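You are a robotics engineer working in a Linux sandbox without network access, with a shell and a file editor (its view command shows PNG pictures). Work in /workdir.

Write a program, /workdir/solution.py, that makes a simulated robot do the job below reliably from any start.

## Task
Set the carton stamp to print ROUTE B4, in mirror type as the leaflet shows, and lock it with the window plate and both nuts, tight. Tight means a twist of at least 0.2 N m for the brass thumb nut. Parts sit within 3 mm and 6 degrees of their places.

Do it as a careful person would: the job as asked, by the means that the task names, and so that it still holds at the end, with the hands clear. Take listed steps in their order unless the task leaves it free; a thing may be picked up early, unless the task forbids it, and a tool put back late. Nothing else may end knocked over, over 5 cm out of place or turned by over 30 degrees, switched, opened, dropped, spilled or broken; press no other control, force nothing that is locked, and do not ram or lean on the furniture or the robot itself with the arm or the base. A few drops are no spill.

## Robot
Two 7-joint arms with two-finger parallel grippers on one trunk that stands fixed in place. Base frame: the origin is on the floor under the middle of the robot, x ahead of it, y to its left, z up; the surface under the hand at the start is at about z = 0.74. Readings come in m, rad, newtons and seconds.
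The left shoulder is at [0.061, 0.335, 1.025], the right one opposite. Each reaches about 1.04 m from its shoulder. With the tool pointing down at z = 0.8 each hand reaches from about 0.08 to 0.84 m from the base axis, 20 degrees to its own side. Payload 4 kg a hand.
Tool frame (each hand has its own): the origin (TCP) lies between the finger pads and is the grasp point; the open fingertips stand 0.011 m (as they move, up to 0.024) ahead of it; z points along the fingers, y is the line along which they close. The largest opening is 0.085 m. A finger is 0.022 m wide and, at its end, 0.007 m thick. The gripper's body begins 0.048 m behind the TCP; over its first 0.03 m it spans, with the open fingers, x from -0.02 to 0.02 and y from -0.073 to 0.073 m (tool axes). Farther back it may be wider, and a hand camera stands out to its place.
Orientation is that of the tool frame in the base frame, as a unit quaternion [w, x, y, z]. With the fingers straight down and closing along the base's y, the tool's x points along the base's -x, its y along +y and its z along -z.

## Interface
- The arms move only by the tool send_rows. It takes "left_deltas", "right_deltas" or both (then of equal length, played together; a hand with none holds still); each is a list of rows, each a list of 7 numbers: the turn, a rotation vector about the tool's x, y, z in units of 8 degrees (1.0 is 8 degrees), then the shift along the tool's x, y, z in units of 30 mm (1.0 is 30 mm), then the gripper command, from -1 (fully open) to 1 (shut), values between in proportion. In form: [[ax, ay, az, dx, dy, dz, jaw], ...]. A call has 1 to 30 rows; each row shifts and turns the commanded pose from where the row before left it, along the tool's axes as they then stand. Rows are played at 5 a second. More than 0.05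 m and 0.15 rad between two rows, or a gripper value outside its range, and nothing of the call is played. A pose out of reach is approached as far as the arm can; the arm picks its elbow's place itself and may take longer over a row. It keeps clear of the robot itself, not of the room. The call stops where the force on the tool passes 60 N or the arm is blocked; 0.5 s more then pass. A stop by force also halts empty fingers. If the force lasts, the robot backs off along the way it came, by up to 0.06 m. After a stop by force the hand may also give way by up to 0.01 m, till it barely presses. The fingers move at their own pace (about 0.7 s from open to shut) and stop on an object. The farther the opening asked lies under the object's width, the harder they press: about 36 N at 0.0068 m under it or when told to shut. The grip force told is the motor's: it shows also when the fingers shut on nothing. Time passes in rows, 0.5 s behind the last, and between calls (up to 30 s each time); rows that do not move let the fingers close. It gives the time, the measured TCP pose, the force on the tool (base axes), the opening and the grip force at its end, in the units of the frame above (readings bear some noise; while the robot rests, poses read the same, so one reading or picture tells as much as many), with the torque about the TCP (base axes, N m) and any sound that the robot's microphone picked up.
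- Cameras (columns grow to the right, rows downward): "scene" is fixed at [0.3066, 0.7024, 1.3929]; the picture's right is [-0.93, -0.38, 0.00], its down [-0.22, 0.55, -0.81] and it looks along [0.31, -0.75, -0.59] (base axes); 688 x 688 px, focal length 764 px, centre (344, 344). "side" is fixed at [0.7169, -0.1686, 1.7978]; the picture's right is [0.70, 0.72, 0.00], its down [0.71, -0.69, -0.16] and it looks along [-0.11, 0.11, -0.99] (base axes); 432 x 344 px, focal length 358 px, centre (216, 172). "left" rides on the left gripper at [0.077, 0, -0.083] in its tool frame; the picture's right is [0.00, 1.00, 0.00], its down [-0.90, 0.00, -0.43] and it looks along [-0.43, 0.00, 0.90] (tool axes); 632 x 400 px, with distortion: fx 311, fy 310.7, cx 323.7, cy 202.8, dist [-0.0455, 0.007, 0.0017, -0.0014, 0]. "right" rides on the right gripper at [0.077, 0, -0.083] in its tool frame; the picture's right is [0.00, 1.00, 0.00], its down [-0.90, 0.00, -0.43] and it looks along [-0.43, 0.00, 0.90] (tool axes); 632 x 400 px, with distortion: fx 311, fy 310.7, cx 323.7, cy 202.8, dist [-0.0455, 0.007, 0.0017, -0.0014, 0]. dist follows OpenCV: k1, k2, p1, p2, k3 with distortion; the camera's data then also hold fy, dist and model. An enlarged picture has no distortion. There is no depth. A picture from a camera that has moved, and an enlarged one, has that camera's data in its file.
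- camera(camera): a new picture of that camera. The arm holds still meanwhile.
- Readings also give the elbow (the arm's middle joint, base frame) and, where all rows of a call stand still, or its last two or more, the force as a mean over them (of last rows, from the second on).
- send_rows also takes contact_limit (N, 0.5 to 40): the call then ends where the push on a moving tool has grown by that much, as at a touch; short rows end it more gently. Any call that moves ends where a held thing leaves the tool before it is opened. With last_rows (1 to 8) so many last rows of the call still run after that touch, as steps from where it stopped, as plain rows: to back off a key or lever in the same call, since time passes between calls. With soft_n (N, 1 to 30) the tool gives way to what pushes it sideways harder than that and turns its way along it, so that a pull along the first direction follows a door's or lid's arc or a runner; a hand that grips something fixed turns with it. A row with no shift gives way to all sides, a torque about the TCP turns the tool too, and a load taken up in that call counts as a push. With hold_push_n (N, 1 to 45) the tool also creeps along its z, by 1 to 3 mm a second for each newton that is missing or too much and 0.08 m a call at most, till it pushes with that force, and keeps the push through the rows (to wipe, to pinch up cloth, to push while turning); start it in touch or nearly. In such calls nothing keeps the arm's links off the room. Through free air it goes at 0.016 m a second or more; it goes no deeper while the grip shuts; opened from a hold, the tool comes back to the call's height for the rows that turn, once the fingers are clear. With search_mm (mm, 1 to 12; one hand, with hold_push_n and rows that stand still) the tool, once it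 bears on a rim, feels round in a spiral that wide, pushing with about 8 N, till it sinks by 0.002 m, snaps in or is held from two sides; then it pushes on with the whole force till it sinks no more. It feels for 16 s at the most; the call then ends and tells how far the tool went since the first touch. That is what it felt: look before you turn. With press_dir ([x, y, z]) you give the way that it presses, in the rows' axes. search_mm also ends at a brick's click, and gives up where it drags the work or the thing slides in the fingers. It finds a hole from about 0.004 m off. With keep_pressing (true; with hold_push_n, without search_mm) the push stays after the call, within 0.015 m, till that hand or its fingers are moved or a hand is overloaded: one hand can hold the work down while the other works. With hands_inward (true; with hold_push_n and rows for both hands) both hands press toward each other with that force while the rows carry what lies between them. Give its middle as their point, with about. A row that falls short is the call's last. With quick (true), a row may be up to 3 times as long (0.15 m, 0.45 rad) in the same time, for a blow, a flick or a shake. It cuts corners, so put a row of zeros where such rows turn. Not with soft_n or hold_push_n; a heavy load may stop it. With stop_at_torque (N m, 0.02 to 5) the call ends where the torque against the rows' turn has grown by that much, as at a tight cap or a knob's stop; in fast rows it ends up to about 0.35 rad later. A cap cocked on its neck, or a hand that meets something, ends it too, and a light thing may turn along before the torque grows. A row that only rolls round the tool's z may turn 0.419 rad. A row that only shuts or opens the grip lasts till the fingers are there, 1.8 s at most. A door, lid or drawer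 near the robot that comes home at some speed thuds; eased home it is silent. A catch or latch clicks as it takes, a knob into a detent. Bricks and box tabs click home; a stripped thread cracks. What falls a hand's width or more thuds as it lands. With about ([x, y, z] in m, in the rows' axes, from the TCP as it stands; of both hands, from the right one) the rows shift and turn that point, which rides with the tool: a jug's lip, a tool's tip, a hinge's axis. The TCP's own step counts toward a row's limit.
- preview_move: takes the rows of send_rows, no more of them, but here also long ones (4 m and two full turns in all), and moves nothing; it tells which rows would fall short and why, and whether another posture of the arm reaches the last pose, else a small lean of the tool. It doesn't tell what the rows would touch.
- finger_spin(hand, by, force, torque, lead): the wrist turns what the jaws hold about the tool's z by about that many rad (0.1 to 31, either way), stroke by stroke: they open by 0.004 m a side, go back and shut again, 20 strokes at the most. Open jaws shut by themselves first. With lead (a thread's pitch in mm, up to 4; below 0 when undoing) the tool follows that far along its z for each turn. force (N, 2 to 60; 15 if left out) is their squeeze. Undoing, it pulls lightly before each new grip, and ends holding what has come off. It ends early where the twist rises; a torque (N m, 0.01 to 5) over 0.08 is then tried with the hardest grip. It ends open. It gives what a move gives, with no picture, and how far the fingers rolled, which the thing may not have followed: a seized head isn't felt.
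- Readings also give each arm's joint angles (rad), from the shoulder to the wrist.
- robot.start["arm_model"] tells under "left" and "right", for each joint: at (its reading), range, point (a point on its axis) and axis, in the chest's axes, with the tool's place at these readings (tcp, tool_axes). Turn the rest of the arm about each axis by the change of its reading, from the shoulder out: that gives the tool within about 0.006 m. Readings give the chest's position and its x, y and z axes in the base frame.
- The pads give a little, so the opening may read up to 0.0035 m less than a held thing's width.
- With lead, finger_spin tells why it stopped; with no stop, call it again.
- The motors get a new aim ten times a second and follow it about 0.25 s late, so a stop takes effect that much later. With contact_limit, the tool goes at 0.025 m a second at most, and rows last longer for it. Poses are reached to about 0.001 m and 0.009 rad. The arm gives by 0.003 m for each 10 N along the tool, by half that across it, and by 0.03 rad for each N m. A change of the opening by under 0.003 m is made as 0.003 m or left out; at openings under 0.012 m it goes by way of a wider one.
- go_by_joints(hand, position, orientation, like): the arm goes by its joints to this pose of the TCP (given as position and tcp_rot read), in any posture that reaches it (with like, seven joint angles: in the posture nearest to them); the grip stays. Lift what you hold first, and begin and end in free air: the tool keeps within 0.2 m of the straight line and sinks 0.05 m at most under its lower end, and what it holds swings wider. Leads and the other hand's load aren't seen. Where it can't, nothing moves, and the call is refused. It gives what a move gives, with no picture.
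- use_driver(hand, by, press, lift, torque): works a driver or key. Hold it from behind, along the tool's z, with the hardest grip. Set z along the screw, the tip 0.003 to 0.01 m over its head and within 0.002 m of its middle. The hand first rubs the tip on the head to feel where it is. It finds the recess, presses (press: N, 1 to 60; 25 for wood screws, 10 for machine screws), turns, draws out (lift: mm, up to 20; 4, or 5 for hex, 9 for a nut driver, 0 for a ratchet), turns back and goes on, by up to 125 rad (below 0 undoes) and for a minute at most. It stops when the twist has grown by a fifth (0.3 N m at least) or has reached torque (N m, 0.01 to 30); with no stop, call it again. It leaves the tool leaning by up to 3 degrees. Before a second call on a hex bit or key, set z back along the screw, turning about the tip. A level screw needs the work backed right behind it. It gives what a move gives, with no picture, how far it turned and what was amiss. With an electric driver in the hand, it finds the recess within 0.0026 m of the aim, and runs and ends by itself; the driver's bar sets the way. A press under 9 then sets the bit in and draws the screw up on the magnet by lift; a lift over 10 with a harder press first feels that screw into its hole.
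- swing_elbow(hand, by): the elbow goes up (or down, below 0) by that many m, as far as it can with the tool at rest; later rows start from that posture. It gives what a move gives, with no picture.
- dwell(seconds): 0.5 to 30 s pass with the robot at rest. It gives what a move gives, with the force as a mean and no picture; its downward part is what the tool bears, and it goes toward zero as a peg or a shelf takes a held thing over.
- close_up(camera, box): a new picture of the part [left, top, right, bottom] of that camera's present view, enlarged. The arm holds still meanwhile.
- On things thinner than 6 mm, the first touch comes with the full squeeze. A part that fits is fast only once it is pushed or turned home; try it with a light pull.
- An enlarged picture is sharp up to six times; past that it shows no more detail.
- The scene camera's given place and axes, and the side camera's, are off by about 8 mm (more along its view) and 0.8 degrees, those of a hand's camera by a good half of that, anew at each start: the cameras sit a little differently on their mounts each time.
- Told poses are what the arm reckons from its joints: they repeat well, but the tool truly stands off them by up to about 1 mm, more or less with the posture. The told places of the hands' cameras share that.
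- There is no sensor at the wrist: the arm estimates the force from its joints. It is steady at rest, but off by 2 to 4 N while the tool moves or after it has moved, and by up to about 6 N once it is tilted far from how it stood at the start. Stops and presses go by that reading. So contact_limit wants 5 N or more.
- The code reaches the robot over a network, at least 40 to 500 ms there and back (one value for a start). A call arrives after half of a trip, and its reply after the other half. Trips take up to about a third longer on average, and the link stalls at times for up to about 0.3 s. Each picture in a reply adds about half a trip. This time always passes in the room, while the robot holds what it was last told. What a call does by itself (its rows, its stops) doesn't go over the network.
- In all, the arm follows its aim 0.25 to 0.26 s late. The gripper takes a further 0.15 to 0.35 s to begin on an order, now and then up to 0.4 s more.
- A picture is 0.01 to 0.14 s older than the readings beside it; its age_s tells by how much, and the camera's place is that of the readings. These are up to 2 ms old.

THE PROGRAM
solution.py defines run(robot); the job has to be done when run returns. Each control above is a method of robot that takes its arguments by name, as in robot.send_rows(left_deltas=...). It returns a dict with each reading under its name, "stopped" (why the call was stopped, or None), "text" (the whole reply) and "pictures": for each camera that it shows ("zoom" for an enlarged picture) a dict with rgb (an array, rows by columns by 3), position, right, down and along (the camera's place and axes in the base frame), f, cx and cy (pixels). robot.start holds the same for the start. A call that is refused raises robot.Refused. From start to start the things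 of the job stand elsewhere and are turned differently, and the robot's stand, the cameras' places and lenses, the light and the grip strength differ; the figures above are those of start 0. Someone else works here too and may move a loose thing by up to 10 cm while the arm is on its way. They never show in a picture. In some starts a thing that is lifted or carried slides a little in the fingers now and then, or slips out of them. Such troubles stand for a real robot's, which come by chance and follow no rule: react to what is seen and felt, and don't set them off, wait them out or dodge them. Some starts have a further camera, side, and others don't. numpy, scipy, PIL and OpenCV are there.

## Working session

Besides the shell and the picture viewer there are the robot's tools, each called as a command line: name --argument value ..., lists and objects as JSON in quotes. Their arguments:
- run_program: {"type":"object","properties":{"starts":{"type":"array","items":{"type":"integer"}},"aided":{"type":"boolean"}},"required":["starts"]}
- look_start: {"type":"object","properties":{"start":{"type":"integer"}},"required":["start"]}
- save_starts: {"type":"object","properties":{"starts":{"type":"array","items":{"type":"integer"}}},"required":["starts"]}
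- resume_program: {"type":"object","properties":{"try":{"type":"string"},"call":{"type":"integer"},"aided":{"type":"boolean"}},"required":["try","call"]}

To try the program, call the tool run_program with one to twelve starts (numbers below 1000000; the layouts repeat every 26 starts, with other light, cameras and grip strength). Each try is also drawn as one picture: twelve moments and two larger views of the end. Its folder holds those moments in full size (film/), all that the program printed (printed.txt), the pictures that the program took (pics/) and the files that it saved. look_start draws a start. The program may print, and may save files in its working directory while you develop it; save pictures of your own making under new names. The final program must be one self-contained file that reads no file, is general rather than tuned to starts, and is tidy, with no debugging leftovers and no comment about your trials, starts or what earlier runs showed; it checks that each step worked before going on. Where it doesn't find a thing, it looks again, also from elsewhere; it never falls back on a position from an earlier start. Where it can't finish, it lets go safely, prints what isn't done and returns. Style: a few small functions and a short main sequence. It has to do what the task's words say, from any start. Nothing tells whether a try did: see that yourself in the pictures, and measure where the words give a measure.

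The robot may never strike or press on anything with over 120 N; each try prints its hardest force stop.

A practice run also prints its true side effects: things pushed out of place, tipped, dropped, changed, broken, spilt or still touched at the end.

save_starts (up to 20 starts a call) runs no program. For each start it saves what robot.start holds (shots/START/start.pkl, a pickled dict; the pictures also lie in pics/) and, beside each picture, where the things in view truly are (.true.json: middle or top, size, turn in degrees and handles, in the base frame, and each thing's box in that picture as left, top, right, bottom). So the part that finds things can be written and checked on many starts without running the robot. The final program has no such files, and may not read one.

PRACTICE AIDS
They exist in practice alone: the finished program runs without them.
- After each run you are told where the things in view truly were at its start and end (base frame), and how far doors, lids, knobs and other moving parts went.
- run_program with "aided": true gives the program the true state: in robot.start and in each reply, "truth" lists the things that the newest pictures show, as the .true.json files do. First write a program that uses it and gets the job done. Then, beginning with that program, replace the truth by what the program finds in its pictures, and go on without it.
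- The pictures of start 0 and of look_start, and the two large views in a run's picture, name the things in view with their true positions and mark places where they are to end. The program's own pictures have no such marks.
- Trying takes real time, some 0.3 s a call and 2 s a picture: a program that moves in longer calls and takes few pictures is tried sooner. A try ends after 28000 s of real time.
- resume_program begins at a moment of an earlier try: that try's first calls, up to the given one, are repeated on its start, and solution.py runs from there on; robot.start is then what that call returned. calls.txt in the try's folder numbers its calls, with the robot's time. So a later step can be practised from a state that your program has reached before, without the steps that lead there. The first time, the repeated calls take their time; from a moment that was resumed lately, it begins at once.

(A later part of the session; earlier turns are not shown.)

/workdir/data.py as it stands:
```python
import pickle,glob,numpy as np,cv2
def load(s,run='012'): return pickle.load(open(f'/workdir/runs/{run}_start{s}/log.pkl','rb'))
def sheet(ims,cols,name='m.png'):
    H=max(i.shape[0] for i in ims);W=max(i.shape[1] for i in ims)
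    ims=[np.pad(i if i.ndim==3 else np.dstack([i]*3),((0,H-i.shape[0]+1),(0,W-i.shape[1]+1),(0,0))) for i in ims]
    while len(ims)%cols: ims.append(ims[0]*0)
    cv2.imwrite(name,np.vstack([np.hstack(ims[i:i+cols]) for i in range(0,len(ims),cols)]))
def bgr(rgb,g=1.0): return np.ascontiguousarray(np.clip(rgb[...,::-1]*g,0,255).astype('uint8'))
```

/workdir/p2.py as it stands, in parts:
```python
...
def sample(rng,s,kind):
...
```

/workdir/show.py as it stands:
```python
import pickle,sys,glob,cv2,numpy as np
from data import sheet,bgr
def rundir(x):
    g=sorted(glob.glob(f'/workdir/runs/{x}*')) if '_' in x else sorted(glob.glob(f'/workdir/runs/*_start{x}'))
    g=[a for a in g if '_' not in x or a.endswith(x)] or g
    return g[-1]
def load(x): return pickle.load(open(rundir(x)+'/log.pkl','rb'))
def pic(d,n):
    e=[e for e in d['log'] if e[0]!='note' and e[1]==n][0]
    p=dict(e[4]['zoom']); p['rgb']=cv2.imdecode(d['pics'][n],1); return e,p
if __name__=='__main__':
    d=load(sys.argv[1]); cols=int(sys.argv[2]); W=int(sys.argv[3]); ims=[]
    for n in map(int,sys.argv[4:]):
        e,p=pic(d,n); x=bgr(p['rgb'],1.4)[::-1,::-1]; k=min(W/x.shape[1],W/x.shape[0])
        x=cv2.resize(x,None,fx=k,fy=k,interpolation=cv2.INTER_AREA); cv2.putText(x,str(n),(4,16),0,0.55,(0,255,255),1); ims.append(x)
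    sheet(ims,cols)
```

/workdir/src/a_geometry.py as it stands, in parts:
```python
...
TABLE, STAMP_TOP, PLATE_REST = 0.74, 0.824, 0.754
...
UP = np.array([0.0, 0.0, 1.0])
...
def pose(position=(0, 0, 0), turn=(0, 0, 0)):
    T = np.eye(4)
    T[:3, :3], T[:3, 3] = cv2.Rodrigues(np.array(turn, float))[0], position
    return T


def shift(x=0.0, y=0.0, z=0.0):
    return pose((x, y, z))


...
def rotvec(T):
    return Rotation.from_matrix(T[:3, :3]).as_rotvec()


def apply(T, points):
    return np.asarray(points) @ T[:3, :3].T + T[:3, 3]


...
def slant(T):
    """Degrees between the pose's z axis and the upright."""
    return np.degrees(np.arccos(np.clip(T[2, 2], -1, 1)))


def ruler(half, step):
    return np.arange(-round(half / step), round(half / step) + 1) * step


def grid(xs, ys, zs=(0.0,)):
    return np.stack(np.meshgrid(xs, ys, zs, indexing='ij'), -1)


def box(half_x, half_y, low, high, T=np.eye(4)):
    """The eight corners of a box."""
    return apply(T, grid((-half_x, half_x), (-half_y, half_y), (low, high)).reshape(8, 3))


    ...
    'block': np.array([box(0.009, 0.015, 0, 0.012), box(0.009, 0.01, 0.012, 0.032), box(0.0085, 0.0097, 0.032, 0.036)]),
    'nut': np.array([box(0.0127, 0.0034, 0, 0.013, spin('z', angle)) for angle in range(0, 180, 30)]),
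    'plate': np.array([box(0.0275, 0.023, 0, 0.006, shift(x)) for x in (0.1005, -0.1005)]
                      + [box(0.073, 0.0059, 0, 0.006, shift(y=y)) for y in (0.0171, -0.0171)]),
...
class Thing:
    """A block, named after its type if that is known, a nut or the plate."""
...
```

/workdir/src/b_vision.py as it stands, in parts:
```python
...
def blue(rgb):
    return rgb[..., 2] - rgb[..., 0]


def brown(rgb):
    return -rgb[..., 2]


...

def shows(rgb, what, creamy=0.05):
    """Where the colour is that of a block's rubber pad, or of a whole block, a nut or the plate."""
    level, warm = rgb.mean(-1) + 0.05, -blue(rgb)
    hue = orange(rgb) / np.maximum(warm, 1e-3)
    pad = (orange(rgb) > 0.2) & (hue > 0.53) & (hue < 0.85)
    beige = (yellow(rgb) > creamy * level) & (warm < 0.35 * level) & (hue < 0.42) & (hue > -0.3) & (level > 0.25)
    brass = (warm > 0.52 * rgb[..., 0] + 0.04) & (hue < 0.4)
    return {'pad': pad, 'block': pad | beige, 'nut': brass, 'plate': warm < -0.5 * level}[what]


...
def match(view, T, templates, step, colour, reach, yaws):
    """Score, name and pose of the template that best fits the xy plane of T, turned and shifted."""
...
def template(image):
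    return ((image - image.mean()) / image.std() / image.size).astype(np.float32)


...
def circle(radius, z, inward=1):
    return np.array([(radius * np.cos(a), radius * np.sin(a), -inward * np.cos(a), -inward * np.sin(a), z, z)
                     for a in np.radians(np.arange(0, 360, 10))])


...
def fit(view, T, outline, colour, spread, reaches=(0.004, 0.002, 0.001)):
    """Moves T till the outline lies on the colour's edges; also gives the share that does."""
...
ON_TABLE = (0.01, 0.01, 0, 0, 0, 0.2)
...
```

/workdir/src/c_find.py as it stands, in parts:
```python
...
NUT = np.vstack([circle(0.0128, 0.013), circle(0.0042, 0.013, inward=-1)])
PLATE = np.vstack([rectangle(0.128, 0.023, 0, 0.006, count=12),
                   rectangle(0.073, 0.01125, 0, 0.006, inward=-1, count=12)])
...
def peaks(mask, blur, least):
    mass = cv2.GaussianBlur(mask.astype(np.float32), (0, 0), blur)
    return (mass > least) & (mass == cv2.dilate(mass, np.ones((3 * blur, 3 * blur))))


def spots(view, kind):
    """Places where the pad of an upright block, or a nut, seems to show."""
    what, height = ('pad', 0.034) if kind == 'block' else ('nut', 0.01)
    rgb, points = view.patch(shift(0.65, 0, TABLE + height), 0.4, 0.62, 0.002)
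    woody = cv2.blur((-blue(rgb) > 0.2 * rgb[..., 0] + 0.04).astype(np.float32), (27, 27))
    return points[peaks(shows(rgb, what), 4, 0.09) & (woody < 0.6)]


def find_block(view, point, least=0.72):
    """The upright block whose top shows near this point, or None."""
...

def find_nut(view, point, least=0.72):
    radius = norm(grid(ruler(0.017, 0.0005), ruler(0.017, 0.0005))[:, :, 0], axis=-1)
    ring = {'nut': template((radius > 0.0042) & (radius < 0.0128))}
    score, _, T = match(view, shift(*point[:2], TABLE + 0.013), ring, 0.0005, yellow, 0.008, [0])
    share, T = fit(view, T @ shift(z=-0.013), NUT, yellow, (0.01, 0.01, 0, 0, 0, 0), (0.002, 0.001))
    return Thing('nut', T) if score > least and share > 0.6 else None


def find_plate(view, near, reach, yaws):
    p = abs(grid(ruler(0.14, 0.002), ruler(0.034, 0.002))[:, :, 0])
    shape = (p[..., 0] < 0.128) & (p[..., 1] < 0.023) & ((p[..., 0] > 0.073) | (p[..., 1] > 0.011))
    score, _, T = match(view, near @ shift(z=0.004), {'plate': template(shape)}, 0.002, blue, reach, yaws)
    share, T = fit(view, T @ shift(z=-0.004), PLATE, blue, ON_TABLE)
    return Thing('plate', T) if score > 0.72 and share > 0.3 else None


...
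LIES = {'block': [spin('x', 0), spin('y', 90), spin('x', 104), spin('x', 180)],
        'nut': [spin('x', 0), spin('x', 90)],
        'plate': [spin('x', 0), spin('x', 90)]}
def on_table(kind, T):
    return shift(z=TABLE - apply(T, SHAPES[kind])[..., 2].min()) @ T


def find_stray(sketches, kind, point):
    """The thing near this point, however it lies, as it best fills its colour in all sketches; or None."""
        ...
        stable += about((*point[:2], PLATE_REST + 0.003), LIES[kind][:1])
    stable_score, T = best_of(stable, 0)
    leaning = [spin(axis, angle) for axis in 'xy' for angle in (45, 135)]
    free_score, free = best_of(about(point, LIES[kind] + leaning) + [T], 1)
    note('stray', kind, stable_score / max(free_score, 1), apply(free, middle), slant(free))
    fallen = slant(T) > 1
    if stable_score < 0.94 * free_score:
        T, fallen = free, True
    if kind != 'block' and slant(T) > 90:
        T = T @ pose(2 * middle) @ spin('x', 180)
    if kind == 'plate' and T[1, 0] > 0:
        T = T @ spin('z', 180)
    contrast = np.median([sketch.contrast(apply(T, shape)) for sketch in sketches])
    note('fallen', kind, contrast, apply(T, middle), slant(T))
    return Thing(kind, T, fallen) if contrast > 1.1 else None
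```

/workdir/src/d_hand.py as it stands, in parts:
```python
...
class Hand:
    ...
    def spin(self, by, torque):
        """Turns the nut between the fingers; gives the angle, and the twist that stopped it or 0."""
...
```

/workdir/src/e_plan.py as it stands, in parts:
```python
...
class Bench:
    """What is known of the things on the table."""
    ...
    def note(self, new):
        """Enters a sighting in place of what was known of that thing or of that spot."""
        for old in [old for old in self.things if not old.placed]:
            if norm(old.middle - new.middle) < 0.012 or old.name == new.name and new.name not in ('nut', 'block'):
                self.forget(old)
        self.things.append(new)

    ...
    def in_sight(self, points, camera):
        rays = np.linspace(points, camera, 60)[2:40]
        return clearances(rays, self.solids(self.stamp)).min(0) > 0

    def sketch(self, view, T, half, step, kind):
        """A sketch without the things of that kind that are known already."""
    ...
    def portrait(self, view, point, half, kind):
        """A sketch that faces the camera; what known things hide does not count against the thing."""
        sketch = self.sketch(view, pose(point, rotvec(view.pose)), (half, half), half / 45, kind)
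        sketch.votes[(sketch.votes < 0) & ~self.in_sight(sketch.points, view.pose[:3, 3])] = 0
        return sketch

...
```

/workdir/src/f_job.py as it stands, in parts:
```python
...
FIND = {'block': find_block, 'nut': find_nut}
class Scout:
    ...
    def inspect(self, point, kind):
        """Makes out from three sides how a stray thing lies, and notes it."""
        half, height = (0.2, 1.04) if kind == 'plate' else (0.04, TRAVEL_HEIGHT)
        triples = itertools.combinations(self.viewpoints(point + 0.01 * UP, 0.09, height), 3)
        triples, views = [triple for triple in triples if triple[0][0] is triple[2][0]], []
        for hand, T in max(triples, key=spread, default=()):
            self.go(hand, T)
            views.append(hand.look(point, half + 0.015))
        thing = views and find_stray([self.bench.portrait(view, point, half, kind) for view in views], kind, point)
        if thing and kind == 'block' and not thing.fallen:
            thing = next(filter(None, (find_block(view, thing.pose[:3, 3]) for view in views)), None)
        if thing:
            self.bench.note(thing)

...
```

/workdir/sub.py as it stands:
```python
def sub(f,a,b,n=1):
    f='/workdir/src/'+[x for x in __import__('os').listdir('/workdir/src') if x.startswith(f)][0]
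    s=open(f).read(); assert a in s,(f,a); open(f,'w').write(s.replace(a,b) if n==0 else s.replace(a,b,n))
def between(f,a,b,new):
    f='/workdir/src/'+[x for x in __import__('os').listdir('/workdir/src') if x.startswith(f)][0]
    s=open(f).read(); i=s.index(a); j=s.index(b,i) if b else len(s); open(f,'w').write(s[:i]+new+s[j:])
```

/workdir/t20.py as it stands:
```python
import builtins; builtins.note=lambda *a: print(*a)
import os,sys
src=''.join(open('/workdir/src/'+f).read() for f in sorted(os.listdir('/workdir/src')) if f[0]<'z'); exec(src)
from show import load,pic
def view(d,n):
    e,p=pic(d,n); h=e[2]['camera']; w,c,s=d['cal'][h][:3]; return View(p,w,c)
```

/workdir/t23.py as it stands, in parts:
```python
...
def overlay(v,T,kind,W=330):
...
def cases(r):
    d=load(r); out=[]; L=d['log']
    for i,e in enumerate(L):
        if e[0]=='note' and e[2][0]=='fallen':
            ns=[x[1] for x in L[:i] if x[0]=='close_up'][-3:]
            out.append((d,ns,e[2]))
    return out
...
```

```bash
cd /workdir; python show.py 019_start17 2 660 300 369 292 296; python - <<'E'
from t20 import *
d=load('019_start17')
for n in (300,369):
  v=view(d,n)
  for y in (-0.019,-0.018,-0.017,-0.016,-0.0155,-0.015,-0.014):
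    p=find_plate(v,shift(0.46,y,TABLE)@spin('z',-90),0.02,range(-10,11,2))
    if p: print(n,y,p.pose[:3,3].round(4),np.degrees(rotvec(p.pose)).round(2), fit(v,p.pose,PLATE,blue,ON_TABLE)[0])
E
```

```text
300 -0.019 [ 0.46   -0.0173  0.74  ] [ -0.    -0.   -90.65] 0.6354166666666666
300 -0.018 [ 0.4599 -0.0173  0.74  ] [ -0.    -0.   -90.56] 0.6145833333333334
300 -0.017 [ 0.46   -0.0173  0.74  ] [ -0.    -0.   -90.65] 0.6354166666666666
300 -0.016 [ 0.4599 -0.0173  0.74  ] [ -0.    -0.   -90.56] 0.6145833333333334
300 -0.0155 [ 0.4601 -0.0133  0.74  ] [ -0.    -0.   -90.68] 0.4583333333333333
300 -0.015 [ 0.46   -0.0173  0.74  ] [ -0.    -0.   -90.65] 0.6354166666666666
300 -0.014 [ 0.4599 -0.0173  0.74  ] [ -0.    -0.   -90.56] 0.6145833333333334
369 -0.019 [ 0.4595 -0.0173  0.74  ] [ -0.    -0.   -90.54] 0.71875
369 -0.018 [ 0.4594 -0.0174  0.74  ] [ -0.    -0.   -90.47] 0.71875
369 -0.017 [ 0.4595 -0.0173  0.74  ] [ -0.    -0.   -90.54] 0.71875
369 -0.016 [ 0.4594 -0.0174  0.74  ] [ -0.    -0.   -90.47] 0.71875
369 -0.0155 [ 0.4595 -0.0172  0.74  ] [ -0.    -0.   -90.53] 0.7291666666666666
369 -0.015 [ 0.4595 -0.0173  0.74  ] [ -0.    -0.   -90.54] 0.71875
369 -0.014 [ 0.4594 -0.0174  0.74  ] [ -0.    -0.   -90.47] 0.71875
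```

View /workdir/m.png

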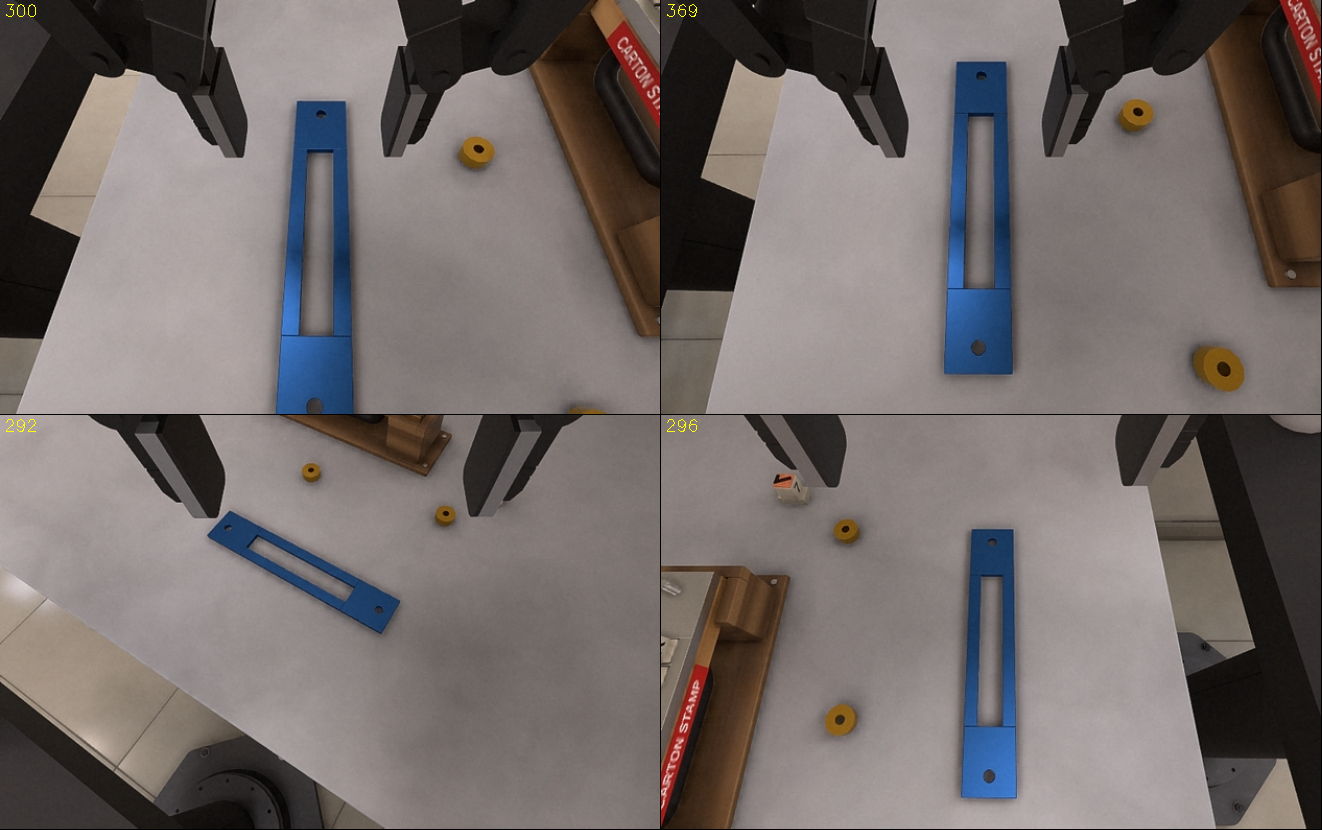

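```bash
cd /workdir; cat > t27.py <<'E'
from t20 import *
import glob
def cyan(rgb): return -rgb[...,0]
def mix(rgb): return 0.5*rgb[...,2]-rgb[...,0]
rng=np.random.default_rng(0)
for r in sorted(glob.glob('runs/01[4-9]*'))+sorted(glob.glob('runs/0[2-9]*')):
    try: d=load(r[5:])
    except Exception: continue
    for e in d['log']:
        if e[0]=='note' and e[2][:2]==('seen','plate'):
            c=[x for x in d['log'] if x[0]=='close_up' and x[1]==e[1]][0]
            t=[t for t in c[3].get('truth',[]) if 'plate' in t['name']]
            if not t: continue
            t=t[0]; v=view(d,e[1]); T0=shift(*t['centre'][:2],t['foot_top_z'][0])@spin('z',t['yaw']); out=''
            for col in (blue,mix,cyan):
                R=[]
                for k in range(12):
                    T=T0@shift(*rng.uniform(-0.0025,0.0025,2))@spin('z',rng.uniform(-1,1))
                    s,T=fit(v,T,PLATE,col,ON_TABLE); R.append([s,*(inv(T0)@T)[:2,3]*1000])
                R=np.array(R); out+=' | %.2f x %.1f..%.1f y %.1f..%.1f'%(R[:,0].min(),R[:,1].min(),R[:,1].max(),R[:,2].min(),R[:,2].max())
            print(r[5:],e[1],t['tilt'],out)
E
python t27.py
```

```text
016_start2 247 0  | 0.44 x -2.5..1.7 y -0.2..-0.0 | 0.49 x 1.5..1.7 y 0.1..0.2 | 0.26 x 1.5..1.7 y -0.2..1.2
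017_start8 446 0  | 0.50 x -3.1..1.2 y 0.6..0.7 | 0.53 x 0.9..1.0 y 0.9..1.0 | 0.40 x 1.0..1.0 y 0.6..0.8
019_start10 318 0  | 0.71 x 0.3..0.4 y -0.8..-0.7 | 0.66 x 0.2..0.3 y -0.6..-0.5 | 0.43 x 0.1..0.1 y -0.7..-0.5
019_start10 361 0  | 0.60 x 1.1..1.2 y -0.8..-0.7 | 0.66 x 0.4..0.5 y -0.9..-0.8 | 0.68 x 0.4..0.5 y -0.8..-0.7
019_start14 263 0  | 0.56 x -0.8..-0.6 y -0.7..-0.6 | 0.53 x -0.6..-0.5 y -0.6..-0.5 | 0.43 x -0.4..-0.4 y -0.8..-0.6
019_start14 313 180  | 0.51 x -0.3..-0.1 y -0.4..-0.2 | 0.66 x -0.7..-0.7 y -0.3..-0.3 | 0.60 x -0.8..-0.7 y -0.3..-0.1
019_start15 289 0  | 0.55 x -0.9..-0.7 y -0.7..-0.7 | 0.48 x -1.3..-1.2 y -0.6..-0.5 | 0.28 x -1.6..-1.4 y -0.8..-0.3
019_start15 312 170  | 0.46 x -0.3..-0.2 y -0.8..-0.6 | 0.46 x -0.4..-0.3 y -0.6..-0.5 | 0.31 x -0.5..-0.4 y -0.5..-0.3
019_start15 327 170  | 0.46 x -0.6..-0.5 y -0.6..-0.4 | 0.40 x -0.7..-0.5 y -0.6..-0.4 | 0.25 x -1.1..-0.7 y -0.5..-0.1
019_start17 251 0  | 0.58 x 0.0..0.2 y 1.1..1.1 | 0.56 x -0.0..0.1 y 1.4..1.6 | 0.43 x -0.3..-0.2 y 1.0..1.1
019_start17 300 0  | 0.58 x 0.3..0.3 y 0.9..1.0 | 0.68 x 0.1..0.2 y 0.9..1.0 | 0.67 x -0.4..-0.3 y 1.0..1.1
019_start17 369 0  | 0.65 x 0.1..0.3 y 0.4..0.5 | 0.88 x -0.2..-0.1 y 0.5..0.6 | 0.84 x -0.2..-0.1 y 0.5..0.6
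```

```bash
cd /workdir; python - <<'E'
from sub import *
sub('b','''def brown(rgb):''','''def navy(rgb):
    return 0.5 * rgb[..., 2] - rgb[..., 0]


def brown(rgb):''')
sub('c','PLATE, blue, ON_TABLE)','PLATE, navy, ON_TABLE)')
sub('a','''    'nut': np.array([box(0.0127, 0.0034, 0, 0.013, spin('z', angle)) for angle in range(0, 180, 30)]),
''','''    'nut': np.array([box(radius, 0.268 * radius, low, high, spin('z', angle)) for angle in range(0, 180, 30)
                     for radius, low, high in ((0.0088, 0, 0.003), (0.0126, 0.003, 0.013))]),
''')
sub('c','''PLATE = np.vstack(''','''UPTURNED_NUT = np.vstack([circle(0.0128, 0.010), circle(0.0042, 0.013, inward=-1)])
PLATE = np.vstack(''')
between('c','def find_nut(','def find_plate(','''def find_nut(view, point, least=0.72):
    """The nut that lies flat near this point, or None. Upside down, its collar stands above its rim."""
    radius = norm(grid(ruler(0.017, 0.0005), ruler(0.017, 0.0005))[:, :, 0], axis=-1)
    ring = {'nut': template((radius > 0.0042) & (radius < 0.0128))}
    score, _, T = match(view, shift(*point[:2], TABLE + 0.013), ring, 0.0005, yellow, 0.008, [0])
    (share, T), (other_share, other) = (
        fit(view, T @ shift(z=-0.013), outline, yellow, (0.01, 0.01, 0, 0, 0, 0), (0.002, 0.001))
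        for outline in (NUT, UPTURNED_NUT))
    note('nut', score, share, other_share)
    if score < least or max(share, other_share) < 0.6:
        return None
    return Thing('nut', T) if share >= other_share else Thing('nut', on_table('nut', other @ spin('x', 180)), True)


''')
sub('c',"""'nut': [spin('x', 0), spin('x', 90)],""","""'nut': [spin('x', 0), spin('x', 90), spin('x', 180)],""")
sub('c','''    if kind != 'block' and slant(T) > 90:
        T = T @ pose(2 * middle) @ spin('x', 180)
''','''    if kind == 'nut':
        T = T @ pose(turn=np.arctan2(-T[2, 0], T[2, 1]) * UP)
    if kind == 'plate' and slant(T) > 90:
        T = T @ pose(2 * middle) @ spin('x', 180)
''')
E
cat > t28.py <<'E'
from t20 import *
import glob
builtins.note=lambda *a: OUT.append(a)
for r in sorted(glob.glob('runs/01[6-9]*'))+sorted(glob.glob('runs/0[2-9]*')):
    try: d=load(r[5:])
    except Exception: continue
    line=''
    for c in d['log']:
        if c[0]!='close_up' or c[2]['box'][2]-c[2]['box'][0]>250: continue
        v=view(d,c[1])
        for t in c[3].get('truth',[]):
            if 'brass' in t['name'] and t['centre'][2]<0.755:
                p=apply(inv(v.pose),np.array(t['centre'])); px=p[:2]/p[2]*v.f+v.centre
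                if abs(px/np.array(v.rgb.shape[1::-1])-0.5).max()>0.25: continue
                OUT=[]; n=find_nut(v,np.array(t['centre']))
                line+=' %d:%d[%.2f %.2f %.2f]'%(c[1],t['tilt'],*OUT[0][1:])
    print(r[5:],line)
E
python t28.py
```

```text
016_start2  32:0[0.84 1.00 0.56] 33:0[0.97 1.00 1.00] 271:0[0.94 1.00 0.75] 276:0[0.85 0.93 0.58] 315:0[0.96 1.00 0.76] 321:0[0.09 0.06 0.06]
016_start3  28:0[0.98 1.00 0.97] 61:0[0.87 1.00 0.58]
017_start6  28:0[0.96 1.00 0.67] 36:0[0.95 1.00 0.58] 92:0[0.91 1.00 0.58] 96:0[0.90 1.00 0.62] 123:0[0.90 1.00 0.60] 147:0[0.90 1.00 0.60] 172:0[0.90 1.00 0.61] 197:0[0.91 1.00 0.58] 220:0[0.88 1.00 0.58] 222:0[0.93 1.00 0.60] 224:0[0.92 1.00 0.64]
017_start8  30:0[0.97 1.00 0.71] 34:0[0.95 1.00 0.64]
017_start9  29:0[0.93 1.00 0.60] 30:0[0.91 1.00 0.62]
019_start10  28:0[0.97 1.00 0.68] 32:0[0.97 1.00 0.82] 382:0[0.96 1.00 0.71] 394:0[0.96 1.00 0.72] 395:90[0.62 0.24 0.17] 438:90[0.43 0.11 0.18] 446:90[0.66 0.11 0.15] 448:90[0.55 0.29 0.26] 450:90[0.79 0.28 0.26] 466:90[0.77 0.36 0.25] 468:90[0.54 0.25 0.21] 470:90[0.49 0.22 0.18] 487:90[0.75 0.21 0.25] 489:90[0.70 0.14 0.18] 491:90[0.48 0.24 0.19] 508:90[0.44 0.18 0.18] 511:90[0.75 0.33 0.24] 513:90[0.52 0.19 0.17] 515:90[0.49 0.22 0.21] 531:90[0.45 0.24 0.21] 534:90[0.47 0.21 0.21] 536:90[0.75 0.28 0.22] 538:90[0.49 0.14 0.17] 540:90[0.60 0.22 0.18] 556:90[0.51 0.17 0.21] 558:90[0.66 0.08 0.15] 560:90[0.55 0.22 0.22] 562:90[0.79 0.26 0.28] 578:90[0.44 0.15 0.12] 580:90[0.76 0.26 0.21] 582:90[0.59 0.17 0.14] 584:90[0.46 0.15 0.11] 601:90[0.46 0.11 0.12] 603:90[0.75 0.24 0.28] 605:90[0.64 0.19 0.17] 607:90[0.48 0.21 0.11] 624:90[0.44 0.12 0.18] 627:90[0.75 0.31 0.28] 629:90[0.51 0.26 0.18] 631:90[0.49 0.25 0.17] 646:90[0.47 0.12 0.17] 649:90[0.50 0.22 0.19] 651:90[0.73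 0.24 0.21] 653:90[0.51 0.28 0.17] 655:90[0.70 0.15 0.19] 673:90[0.61 0.15 0.14] 676:90[0.75 0.38 0.24] 678:90[0.52 0.19 0.18] 680:90[0.48 0.14 0.17] 694:90[0.60 0.19 0.17] 698:90[0.75 0.32 0.24] 700:90[0.52 0.22 0.18] 702:90[0.48 0.17 0.15] 715:90[0.60 0.24 0.25] 719:90[0.71 0.15 0.15] 721:90[0.73 0.25 0.21] 723:90[0.50 0.19 0.14] 740:90[0.43 0.21 0.15] 743:90[0.75 0.28 0.24] 745:90[0.54 0.24 0.18] 747:90[0.47 0.22 0.21] 760:90[0.44 0.17 0.11] 763:90[0.64 0.15 0.12] 765:90[0.77 0.33 0.18] 767:90[0.55 0.15 0.15] 786:0[0.95 1.00 0.60] 792:0[0.96 1.00 0.76]
019_start14  28:0[0.92 1.00 0.60] 29:0[0.98 1.00 0.76] 335:0[0.95 1.00 0.72] 348:0[0.96 1.00 0.71] 349:0[0.85 1.00 0.57] 390:0[0.96 1.00 0.71]
019_start15  27:0[0.86 0.88 0.67] 35:0[0.88 1.00 0.61]
019_start17  30:0[0.95 1.00 0.68] 31:0[0.86 1.00 0.58] 390:0[0.95 1.00 0.75] 403:0[0.96 1.00 0.74] 444:180[0.96 0.96 1.00] 449:180[0.93 0.79 1.00] 465:180[0.93 0.65 1.00] 516:180[0.90 0.61 1.00] 522:180[0.93 0.68 1.00] 587:180[0.90 0.57 1.00] 591:180[0.85 0.60 1.00] 593:180[0.87 0.60 1.00] 595:180[0.85 0.60 1.00] 600:180[0.93 0.67 1.00] 648:180[0.90 0.53 1.00] 652:180[0.85 0.60 1.00] 654:180[0.88 0.58 1.00] 656:180[0.85 0.60 1.00] 661:180[0.93 0.68 1.00] 710:180[0.90 0.61 1.00] 716:180[0.93 0.67 1.00]
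```

```bash
cd /workdir; python - <<'E'
from sub import *
sub('c','''    return Thing('nut', T) if share >= other_share else Thing('nut', on_table('nut', other @ spin('x', 180)), True)
''','''    if other_share > share + 0.15:
        return Thing('nut', on_table('nut', other @ spin('x', 180)), fallen=True)
    return Thing('nut', T)
''')
sub('f','''        if thing and kind == 'block' and not thing.fallen:
            thing = next(filter(None, (find_block(view, thing.pose[:3, 3]) for view in views)), None)
''','''        if thing and slant(thing.pose).round() in {'block': [0], 'nut': [0, 180]}.get(kind, []):
            thing = next(filter(None, (FIND[kind](view, thing.pose[:3, 3]) for view in views)), None)
''')
E
cat t25.py | head -40
```

```text
from t23 import *
LOG=[]; builtins.note=lambda *a: LOG.append(a)
N={'letter r':'R','letter o':'O','letter u':'U','letter t':'T','letter e':'E','letter b':'B','figure four':'4','figure seven':'7','figure two':'2','letter a':'A','brass':'nut','window':'plate'}
np.set_printoptions(precision=3,suppress=True)
def bench_at(d,n,cam):
    b=Bench(); b.stamp=d['cal'][cam][2]; seen={}
    for e in d['log']:
        if e[0]!='note' and e[1]<=n:
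            for t in e[3].get('truth',[]):
                for k,v in N.items():
                    if t['name'].startswith(k): seen[v+(str(round(t['centre'][1],1)) if v=='nut' else '')]=(v,t)
    return b,seen
ims=[]
for r in sys.argv[1:]:
  for d,ns,info in cases(r):
    kind=info[1]; P=info[3]+(0.005,-0.004,0); vs=[view(d,n) for n in ns]; half=0.17 if kind=='plate' else 0.04
    b,seen=bench_at(d,ns[-1],pic(d,ns[0])[0][2]['camera']); tr=None
    for v,t in seen.values():
        c=t['centre']
        if t['tilt']<3: b.things.append(Thing(v,shift(c[0],c[1],t['foot_top_z'][0])@spin('z',t['yaw'])))
        elif norm(c-P)<0.03: tr=(c,t['tilt'])
    t0=time.time(); th=find_stray([b.portrait(v,P,half,kind) for v in vs],kind,P)
    print(r,ns[-1],'ratio %.2f free %.0f contrast %.2f'%(LOG[-2][2],LOG[-2][4],LOG[-1][2]),'slant %.0f'%LOG[-1][4],tr and ((LOG[-1][3]-tr[0])*1000).round(1),tr and tr[1],'%.0fs'%(time.time()-t0))
    ims.append(overlay(vs[0],th and th.pose,kind,220)[0])
sheet(ims,8)
```

```bash
cd /workdir; cat > t29.py <<'E'
from t23 import *
LOG=[]; builtins.note=lambda *a: LOG.append(a)
np.set_printoptions(precision=3,suppress=True)
ims=[]
for r in sys.argv[1:]:
  for d,ns,info in cases(r):
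    kind=info[1]
    if kind!='nut': continue
    P=info[3]+(0.005,-0.004,0); vs=[view(d,n) for n in ns]; half=0.04
    b=Bench(); b.stamp=d['cal']['left'][2]
    e=pic(d,ns[-1])[0]; tr=[(np.array(t['centre']),t['tilt'],t['yaw']) for t in e[3]['truth'] if 'brass' in t['name'] and norm(t['centre']-P)<0.03]
    t0=time.time(); th=find_stray([b.portrait(v,P,half,kind) for v in vs],kind,P)
    print(r,ns[-1],'ratio %.2f free %.0f contrast %.2f'%(LOG[-2][2],LOG[-2][4],LOG[-1][2]),'slant %.0f'%LOG[-1][4],tr and ((LOG[-1][3]-tr[0][0])*1000).round(1),tr and tr[0][1:],th and th.pose[:3,2],'%.0fs'%(time.time()-t0),flush=True)
    ims.append(overlay(vs[0],th and th.pose,kind,160)[0])
sheet(ims,8)
E
python t29.py 019_start10 019_start17
```

```text
019_start10 450 ratio 0.93 free 78 contrast 1.38 slant 78 [0.  1.  0.2] (90, -43.0) [0.701 0.682 0.208] 7s
019_start10 470 ratio 0.82 free 106 contrast 1.23 slant 106 [-1.2 -1.   1.2] (90, -94.0) [ 0.961 -0.032 -0.273] 7s
019_start10 491 ratio 0.99 free 89 contrast 1.37 slant 90 [-0.3  0.   0.6] (90, -120.0) [ 0.864 -0.503  0.   ] 7s
019_start10 515 ratio 0.82 free 106 contrast 1.30 slant 106 [-1.4 -1.8  1.1] (90, -90.0) [ 0.961 -0.03  -0.276] 7s
019_start10 540 ratio 0.97 free 97 contrast 1.34 slant 90 [-1.4 -0.3  0.6] (90, -74.0) [0.91  0.414 0.   ] 7s
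019_start10 562 ratio 0.94 free 81 contrast 1.36 slant 81 [0.5 0.5 0.1] (90, -43.0) [0.711 0.685 0.156] 6s
019_start10 584 ratio 0.93 free 99 contrast 1.36 slant 99 [-0.6 -0.5  0.8] (90, -105.0) [ 0.961 -0.225 -0.159] 7s
019_start10 607 ratio 1.00 free 90 contrast 1.41 slant 90 [-0.5  0.   0.6] (90, -114.0) [ 0.865 -0.502 -0.   ] 7s
019_start10 631 ratio 0.82 free 106 contrast 1.29 slant 106 [-1.6 -1.5  1.4] (90, -90.0) [ 0.962 -0.002 -0.273] 6s
019_start10 655 ratio 0.99 free 89 contrast 1.39 slant 90 [-0.6 -0.4  0.6] (90, -59.0) [0.891 0.454 0.   ] 7s
019_start10 680 ratio 0.82 free 106 contrast 1.29 slant 106 [-0.5 -1.4  1.6] (90, -92.0) [ 0.959 -0.034 -0.281] 7s
019_start10 702 ratio 0.84 free 106 contrast 1.31 slant 106 [-2.  -1.6  1.2] (90, -91.0) [ 0.961  0.007 -0.277] 7s
019_start10 723 ratio 0.98 free 86 contrast 1.35 slant 90 [ 1.1 -1.2  0.6] (90, -128.0) [-0.86   0.511  0.   ] 6s
019_start10 747 ratio 0.86 free 104 contrast 1.26 slant 104 [-1.6 -1.2  1.6] (90, -96.0) [ 0.966 -0.078 -0.248] 7s
019_start10 767 ratio 0.92 free 79 contrast 1.39 slant 79 [-0.1 -1.8  0.2] (90, -141.0) [ 0.562 -0.804  0.195] 7s
019_start17 548 ratio 0.00 free 143 contrast 1.21 slant 143 [0.6 2.  0.8] (180, 10.0) [-0.387 -0.468 -0.794] 7s
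019_start17 567 ratio 0.00 free 145 contrast 1.25 slant 145 [1.2 1.4 0.4] (180, 13.0) [-0.448 -0.358 -0.819] 6s
019_start17 595 ratio 1.00 free 178 contrast 1.49 slant 180 [ 1.  -0.9  0.5] (180, -130.0) [ 0. -0. -1.] 6s
019_start17 656 ratio 1.00 free 178 contrast 1.51 slant 180 [0.7 0.5 0.5] (180, -121.0) [-0. -0. -1.] 6s
```

View /workdir/m.png

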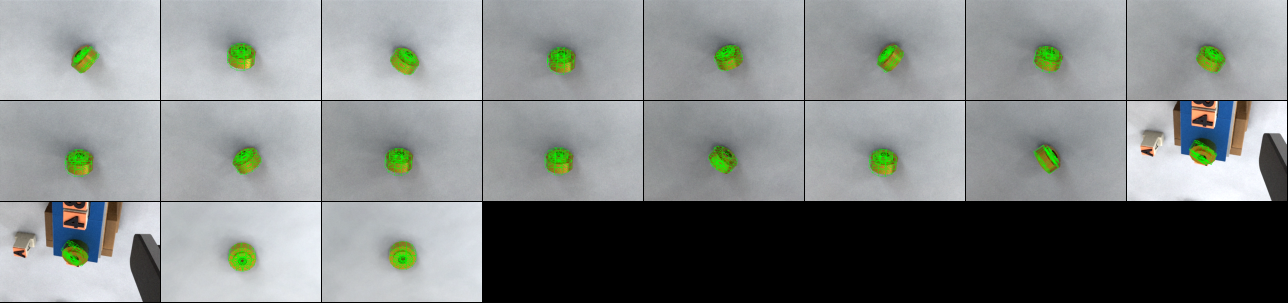

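```bash
cd /workdir; cat > t30.py <<'E'
from t23 import *
ims=[]
for d,ns,info in cases('019_start10'):
    if info[1]!='nut' or ns[-1] not in (450,470,515,723): continue
    b=Bench(); b.stamp=d['cal']['left'][2]
    for n in ns:
        v=view(d,n); s=b.portrait(v,info[3],0.025,'nut'); rgb=v.sample(s.points)
        x=np.clip(rgb[...,::-1]*200,0,255).astype(np.uint8); m=np.dstack([(s.votes+1)*127]*3).astype(np.uint8)
        ims+= [cv2.resize(x,(216,216)),cv2.resize(m,(216,216),interpolation=0)]
sheet(ims,6)
E
python t30.py
```

```text
(no output)
```

View /workdir/m.png

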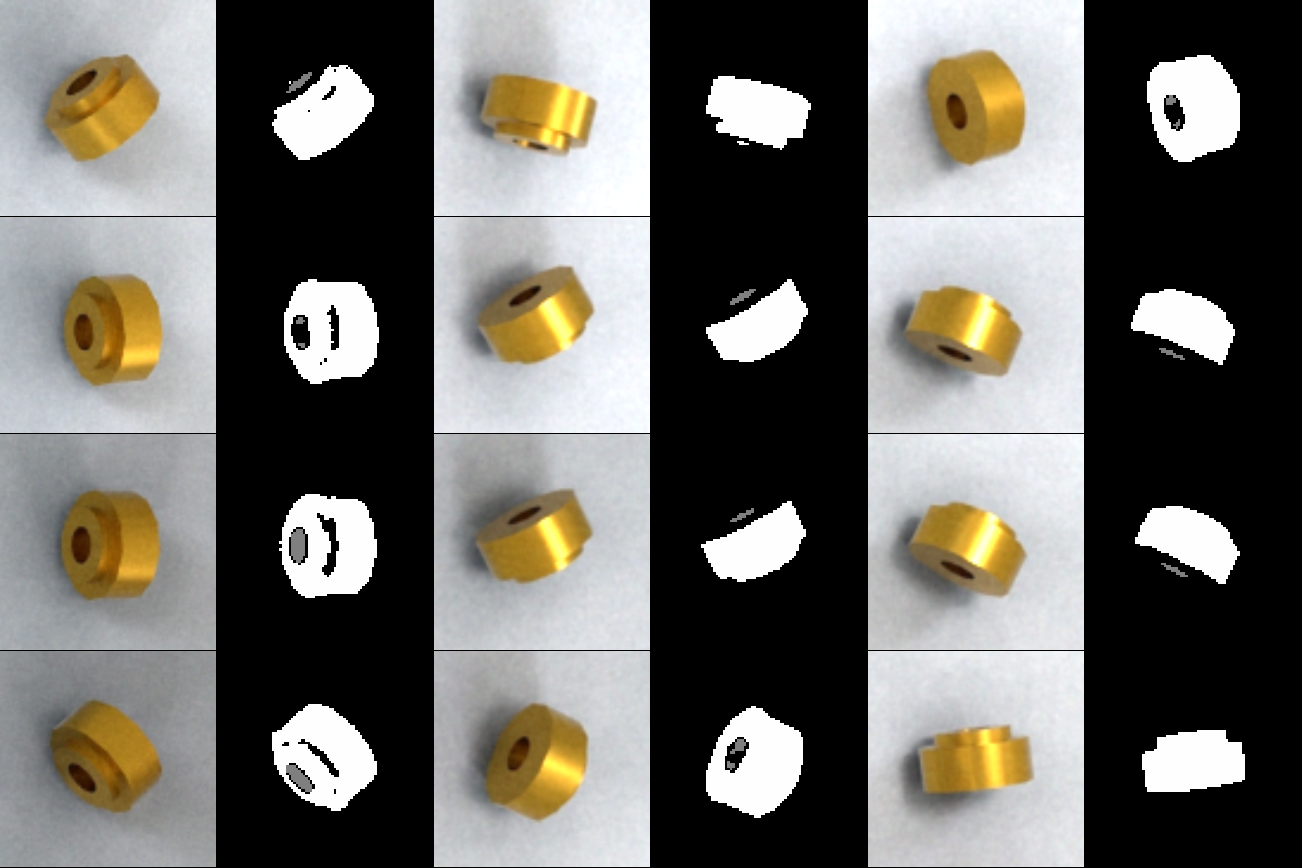

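```bash
cd /workdir; python - <<'E'
from sub import *
sub('b','''def shows(rgb''','''def woody(rgb):
    return -blue(rgb) > 0.2 * rgb[..., 0] + 0.04


def shows(rgb''')
sub('c','''    woody = cv2.blur((-blue(rgb) > 0.2 * rgb[..., 0] + 0.04).astype(np.float32), (27, 27))
    return points[peaks(shows(rgb, what), 4, 0.09) & (woody < 0.6)]''','''    on_wood = cv2.blur(woody(rgb).astype(np.float32), (27, 27)) > 0.6
    return points[peaks(shows(rgb, what), 4, 0.09) & ~on_wood]''')
sub('e','''        sketch.votes[(sketch.votes < 0) & ~self.in_sight(sketch.points, view.pose[:3, 3])] = 0
''','''        camera, rays = view.pose[:3, 3], sketch.points - view.pose[:3, 3]
        sketch.votes[(sketch.votes < 0) & ~self.in_sight(sketch.points, camera)] = 0
        if kind == 'nut':
            # Its flat faces look like wood, so that colour counts where the bare table lies behind.
            bare = self.in_sight(camera + rays * (TABLE - 0.01 - camera[2]) / rays[..., 2:], camera)
            sketch.votes[bare & woody(view.sample(sketch.points))] = 1
''')
E
python t29.py 019_start10 019_start17
```

```text
019_start10 450 ratio 0.98 free 87 contrast 1.68 slant 90 [-0.2 -0.7  0.6] (90, -43.0) [ 0.689  0.725 -0.   ] 7s
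019_start10 470 ratio 0.98 free 90 contrast 1.67 slant 90 [-1.  -0.   0.6] (90, -94.0) [ 0.999 -0.033  0.   ] 7s
019_start10 491 ratio 0.97 free 92 contrast 1.64 slant 90 [-0.4 -0.7  0.6] (90, -120.0) [ 0.864 -0.504 -0.   ] 7s
019_start10 515 ratio 0.97 free 90 contrast 1.65 slant 90 [-0.7 -1.   0.6] (90, -90.0) [ 1.    -0.007 -0.   ] 7s
019_start10 540 ratio 0.97 free 90 contrast 1.60 slant 90 [-1.  -0.6  0.6] (90, -74.0) [0.934 0.357 0.   ] 7s
019_start10 562 ratio 0.97 free 88 contrast 1.64 slant 90 [-0.  -0.1  0.6] (90, -43.0) [0.689 0.725 0.   ] 7s
019_start10 584 ratio 0.97 free 93 contrast 1.63 slant 90 [-0.9  0.1  0.6] (90, -105.0) [ 0.96  -0.279  0.   ] 7s
019_start10 607 ratio 0.97 free 91 contrast 1.64 slant 90 [-0.9 -0.1  0.6] (90, -114.0) [ 0.878 -0.479 -0.   ] 7s
019_start10 631 ratio 0.97 free 90 contrast 1.63 slant 90 [-0.9 -1.2  0.6] (90, -90.0) [1.    0.011 0.   ] 7s
019_start10 655 ratio 0.96 free 89 contrast 1.61 slant 90 [-0.6 -1.5  0.6] (90, -59.0) [ 0.872  0.49  -0.   ] 7s
019_start10 680 ratio 0.97 free 91 contrast 1.58 slant 90 [ 1.5 -0.8  0.6] (90, -92.0) [-1.    0.03  0.  ] 7s
019_start10 702 ratio 0.98 free 90 contrast 1.65 slant 90 [-1.1 -0.9  0.6] (90, -91.0) [ 1.    -0.024 -0.   ] 7s
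019_start10 723 ratio 0.98 free 90 contrast 1.58 slant 90 [-0.  -0.1  0.6] (90, -128.0) [ 0.805 -0.593 -0.   ] 7s
019_start10 747 ratio 0.98 free 91 contrast 1.67 slant 90 [-1.3 -0.8  0.6] (90, -96.0) [ 0.999 -0.049  0.   ] 7s
019_start10 767 ratio 0.97 free 89 contrast 1.62 slant 90 [-0.2 -0.9  0.6] (90, -141.0) [ 0.621 -0.784  0.   ] 7s
019_start17 548 ratio 0.00 free 30 contrast 0.81 slant 30 [1.  0.9 3.4] (180, 10.0) None 7s
019_start17 567 ratio 0.00 free 61 contrast 0.85 slant 61 [ 0.6 -0.7  1.6] (180, 13.0) None 7s
019_start17 595 ratio 1.00 free 178 contrast 1.71 slant 180 [ 0.7 -0.5  0.5] (180, -130.0) [-0.  0. -1.] 7s
019_start17 656 ratio 1.00 free 176 contrast 1.69 slant 180 [0.6 0.  0.5] (180, -121.0) [-0.  0. -1.] 7s
```

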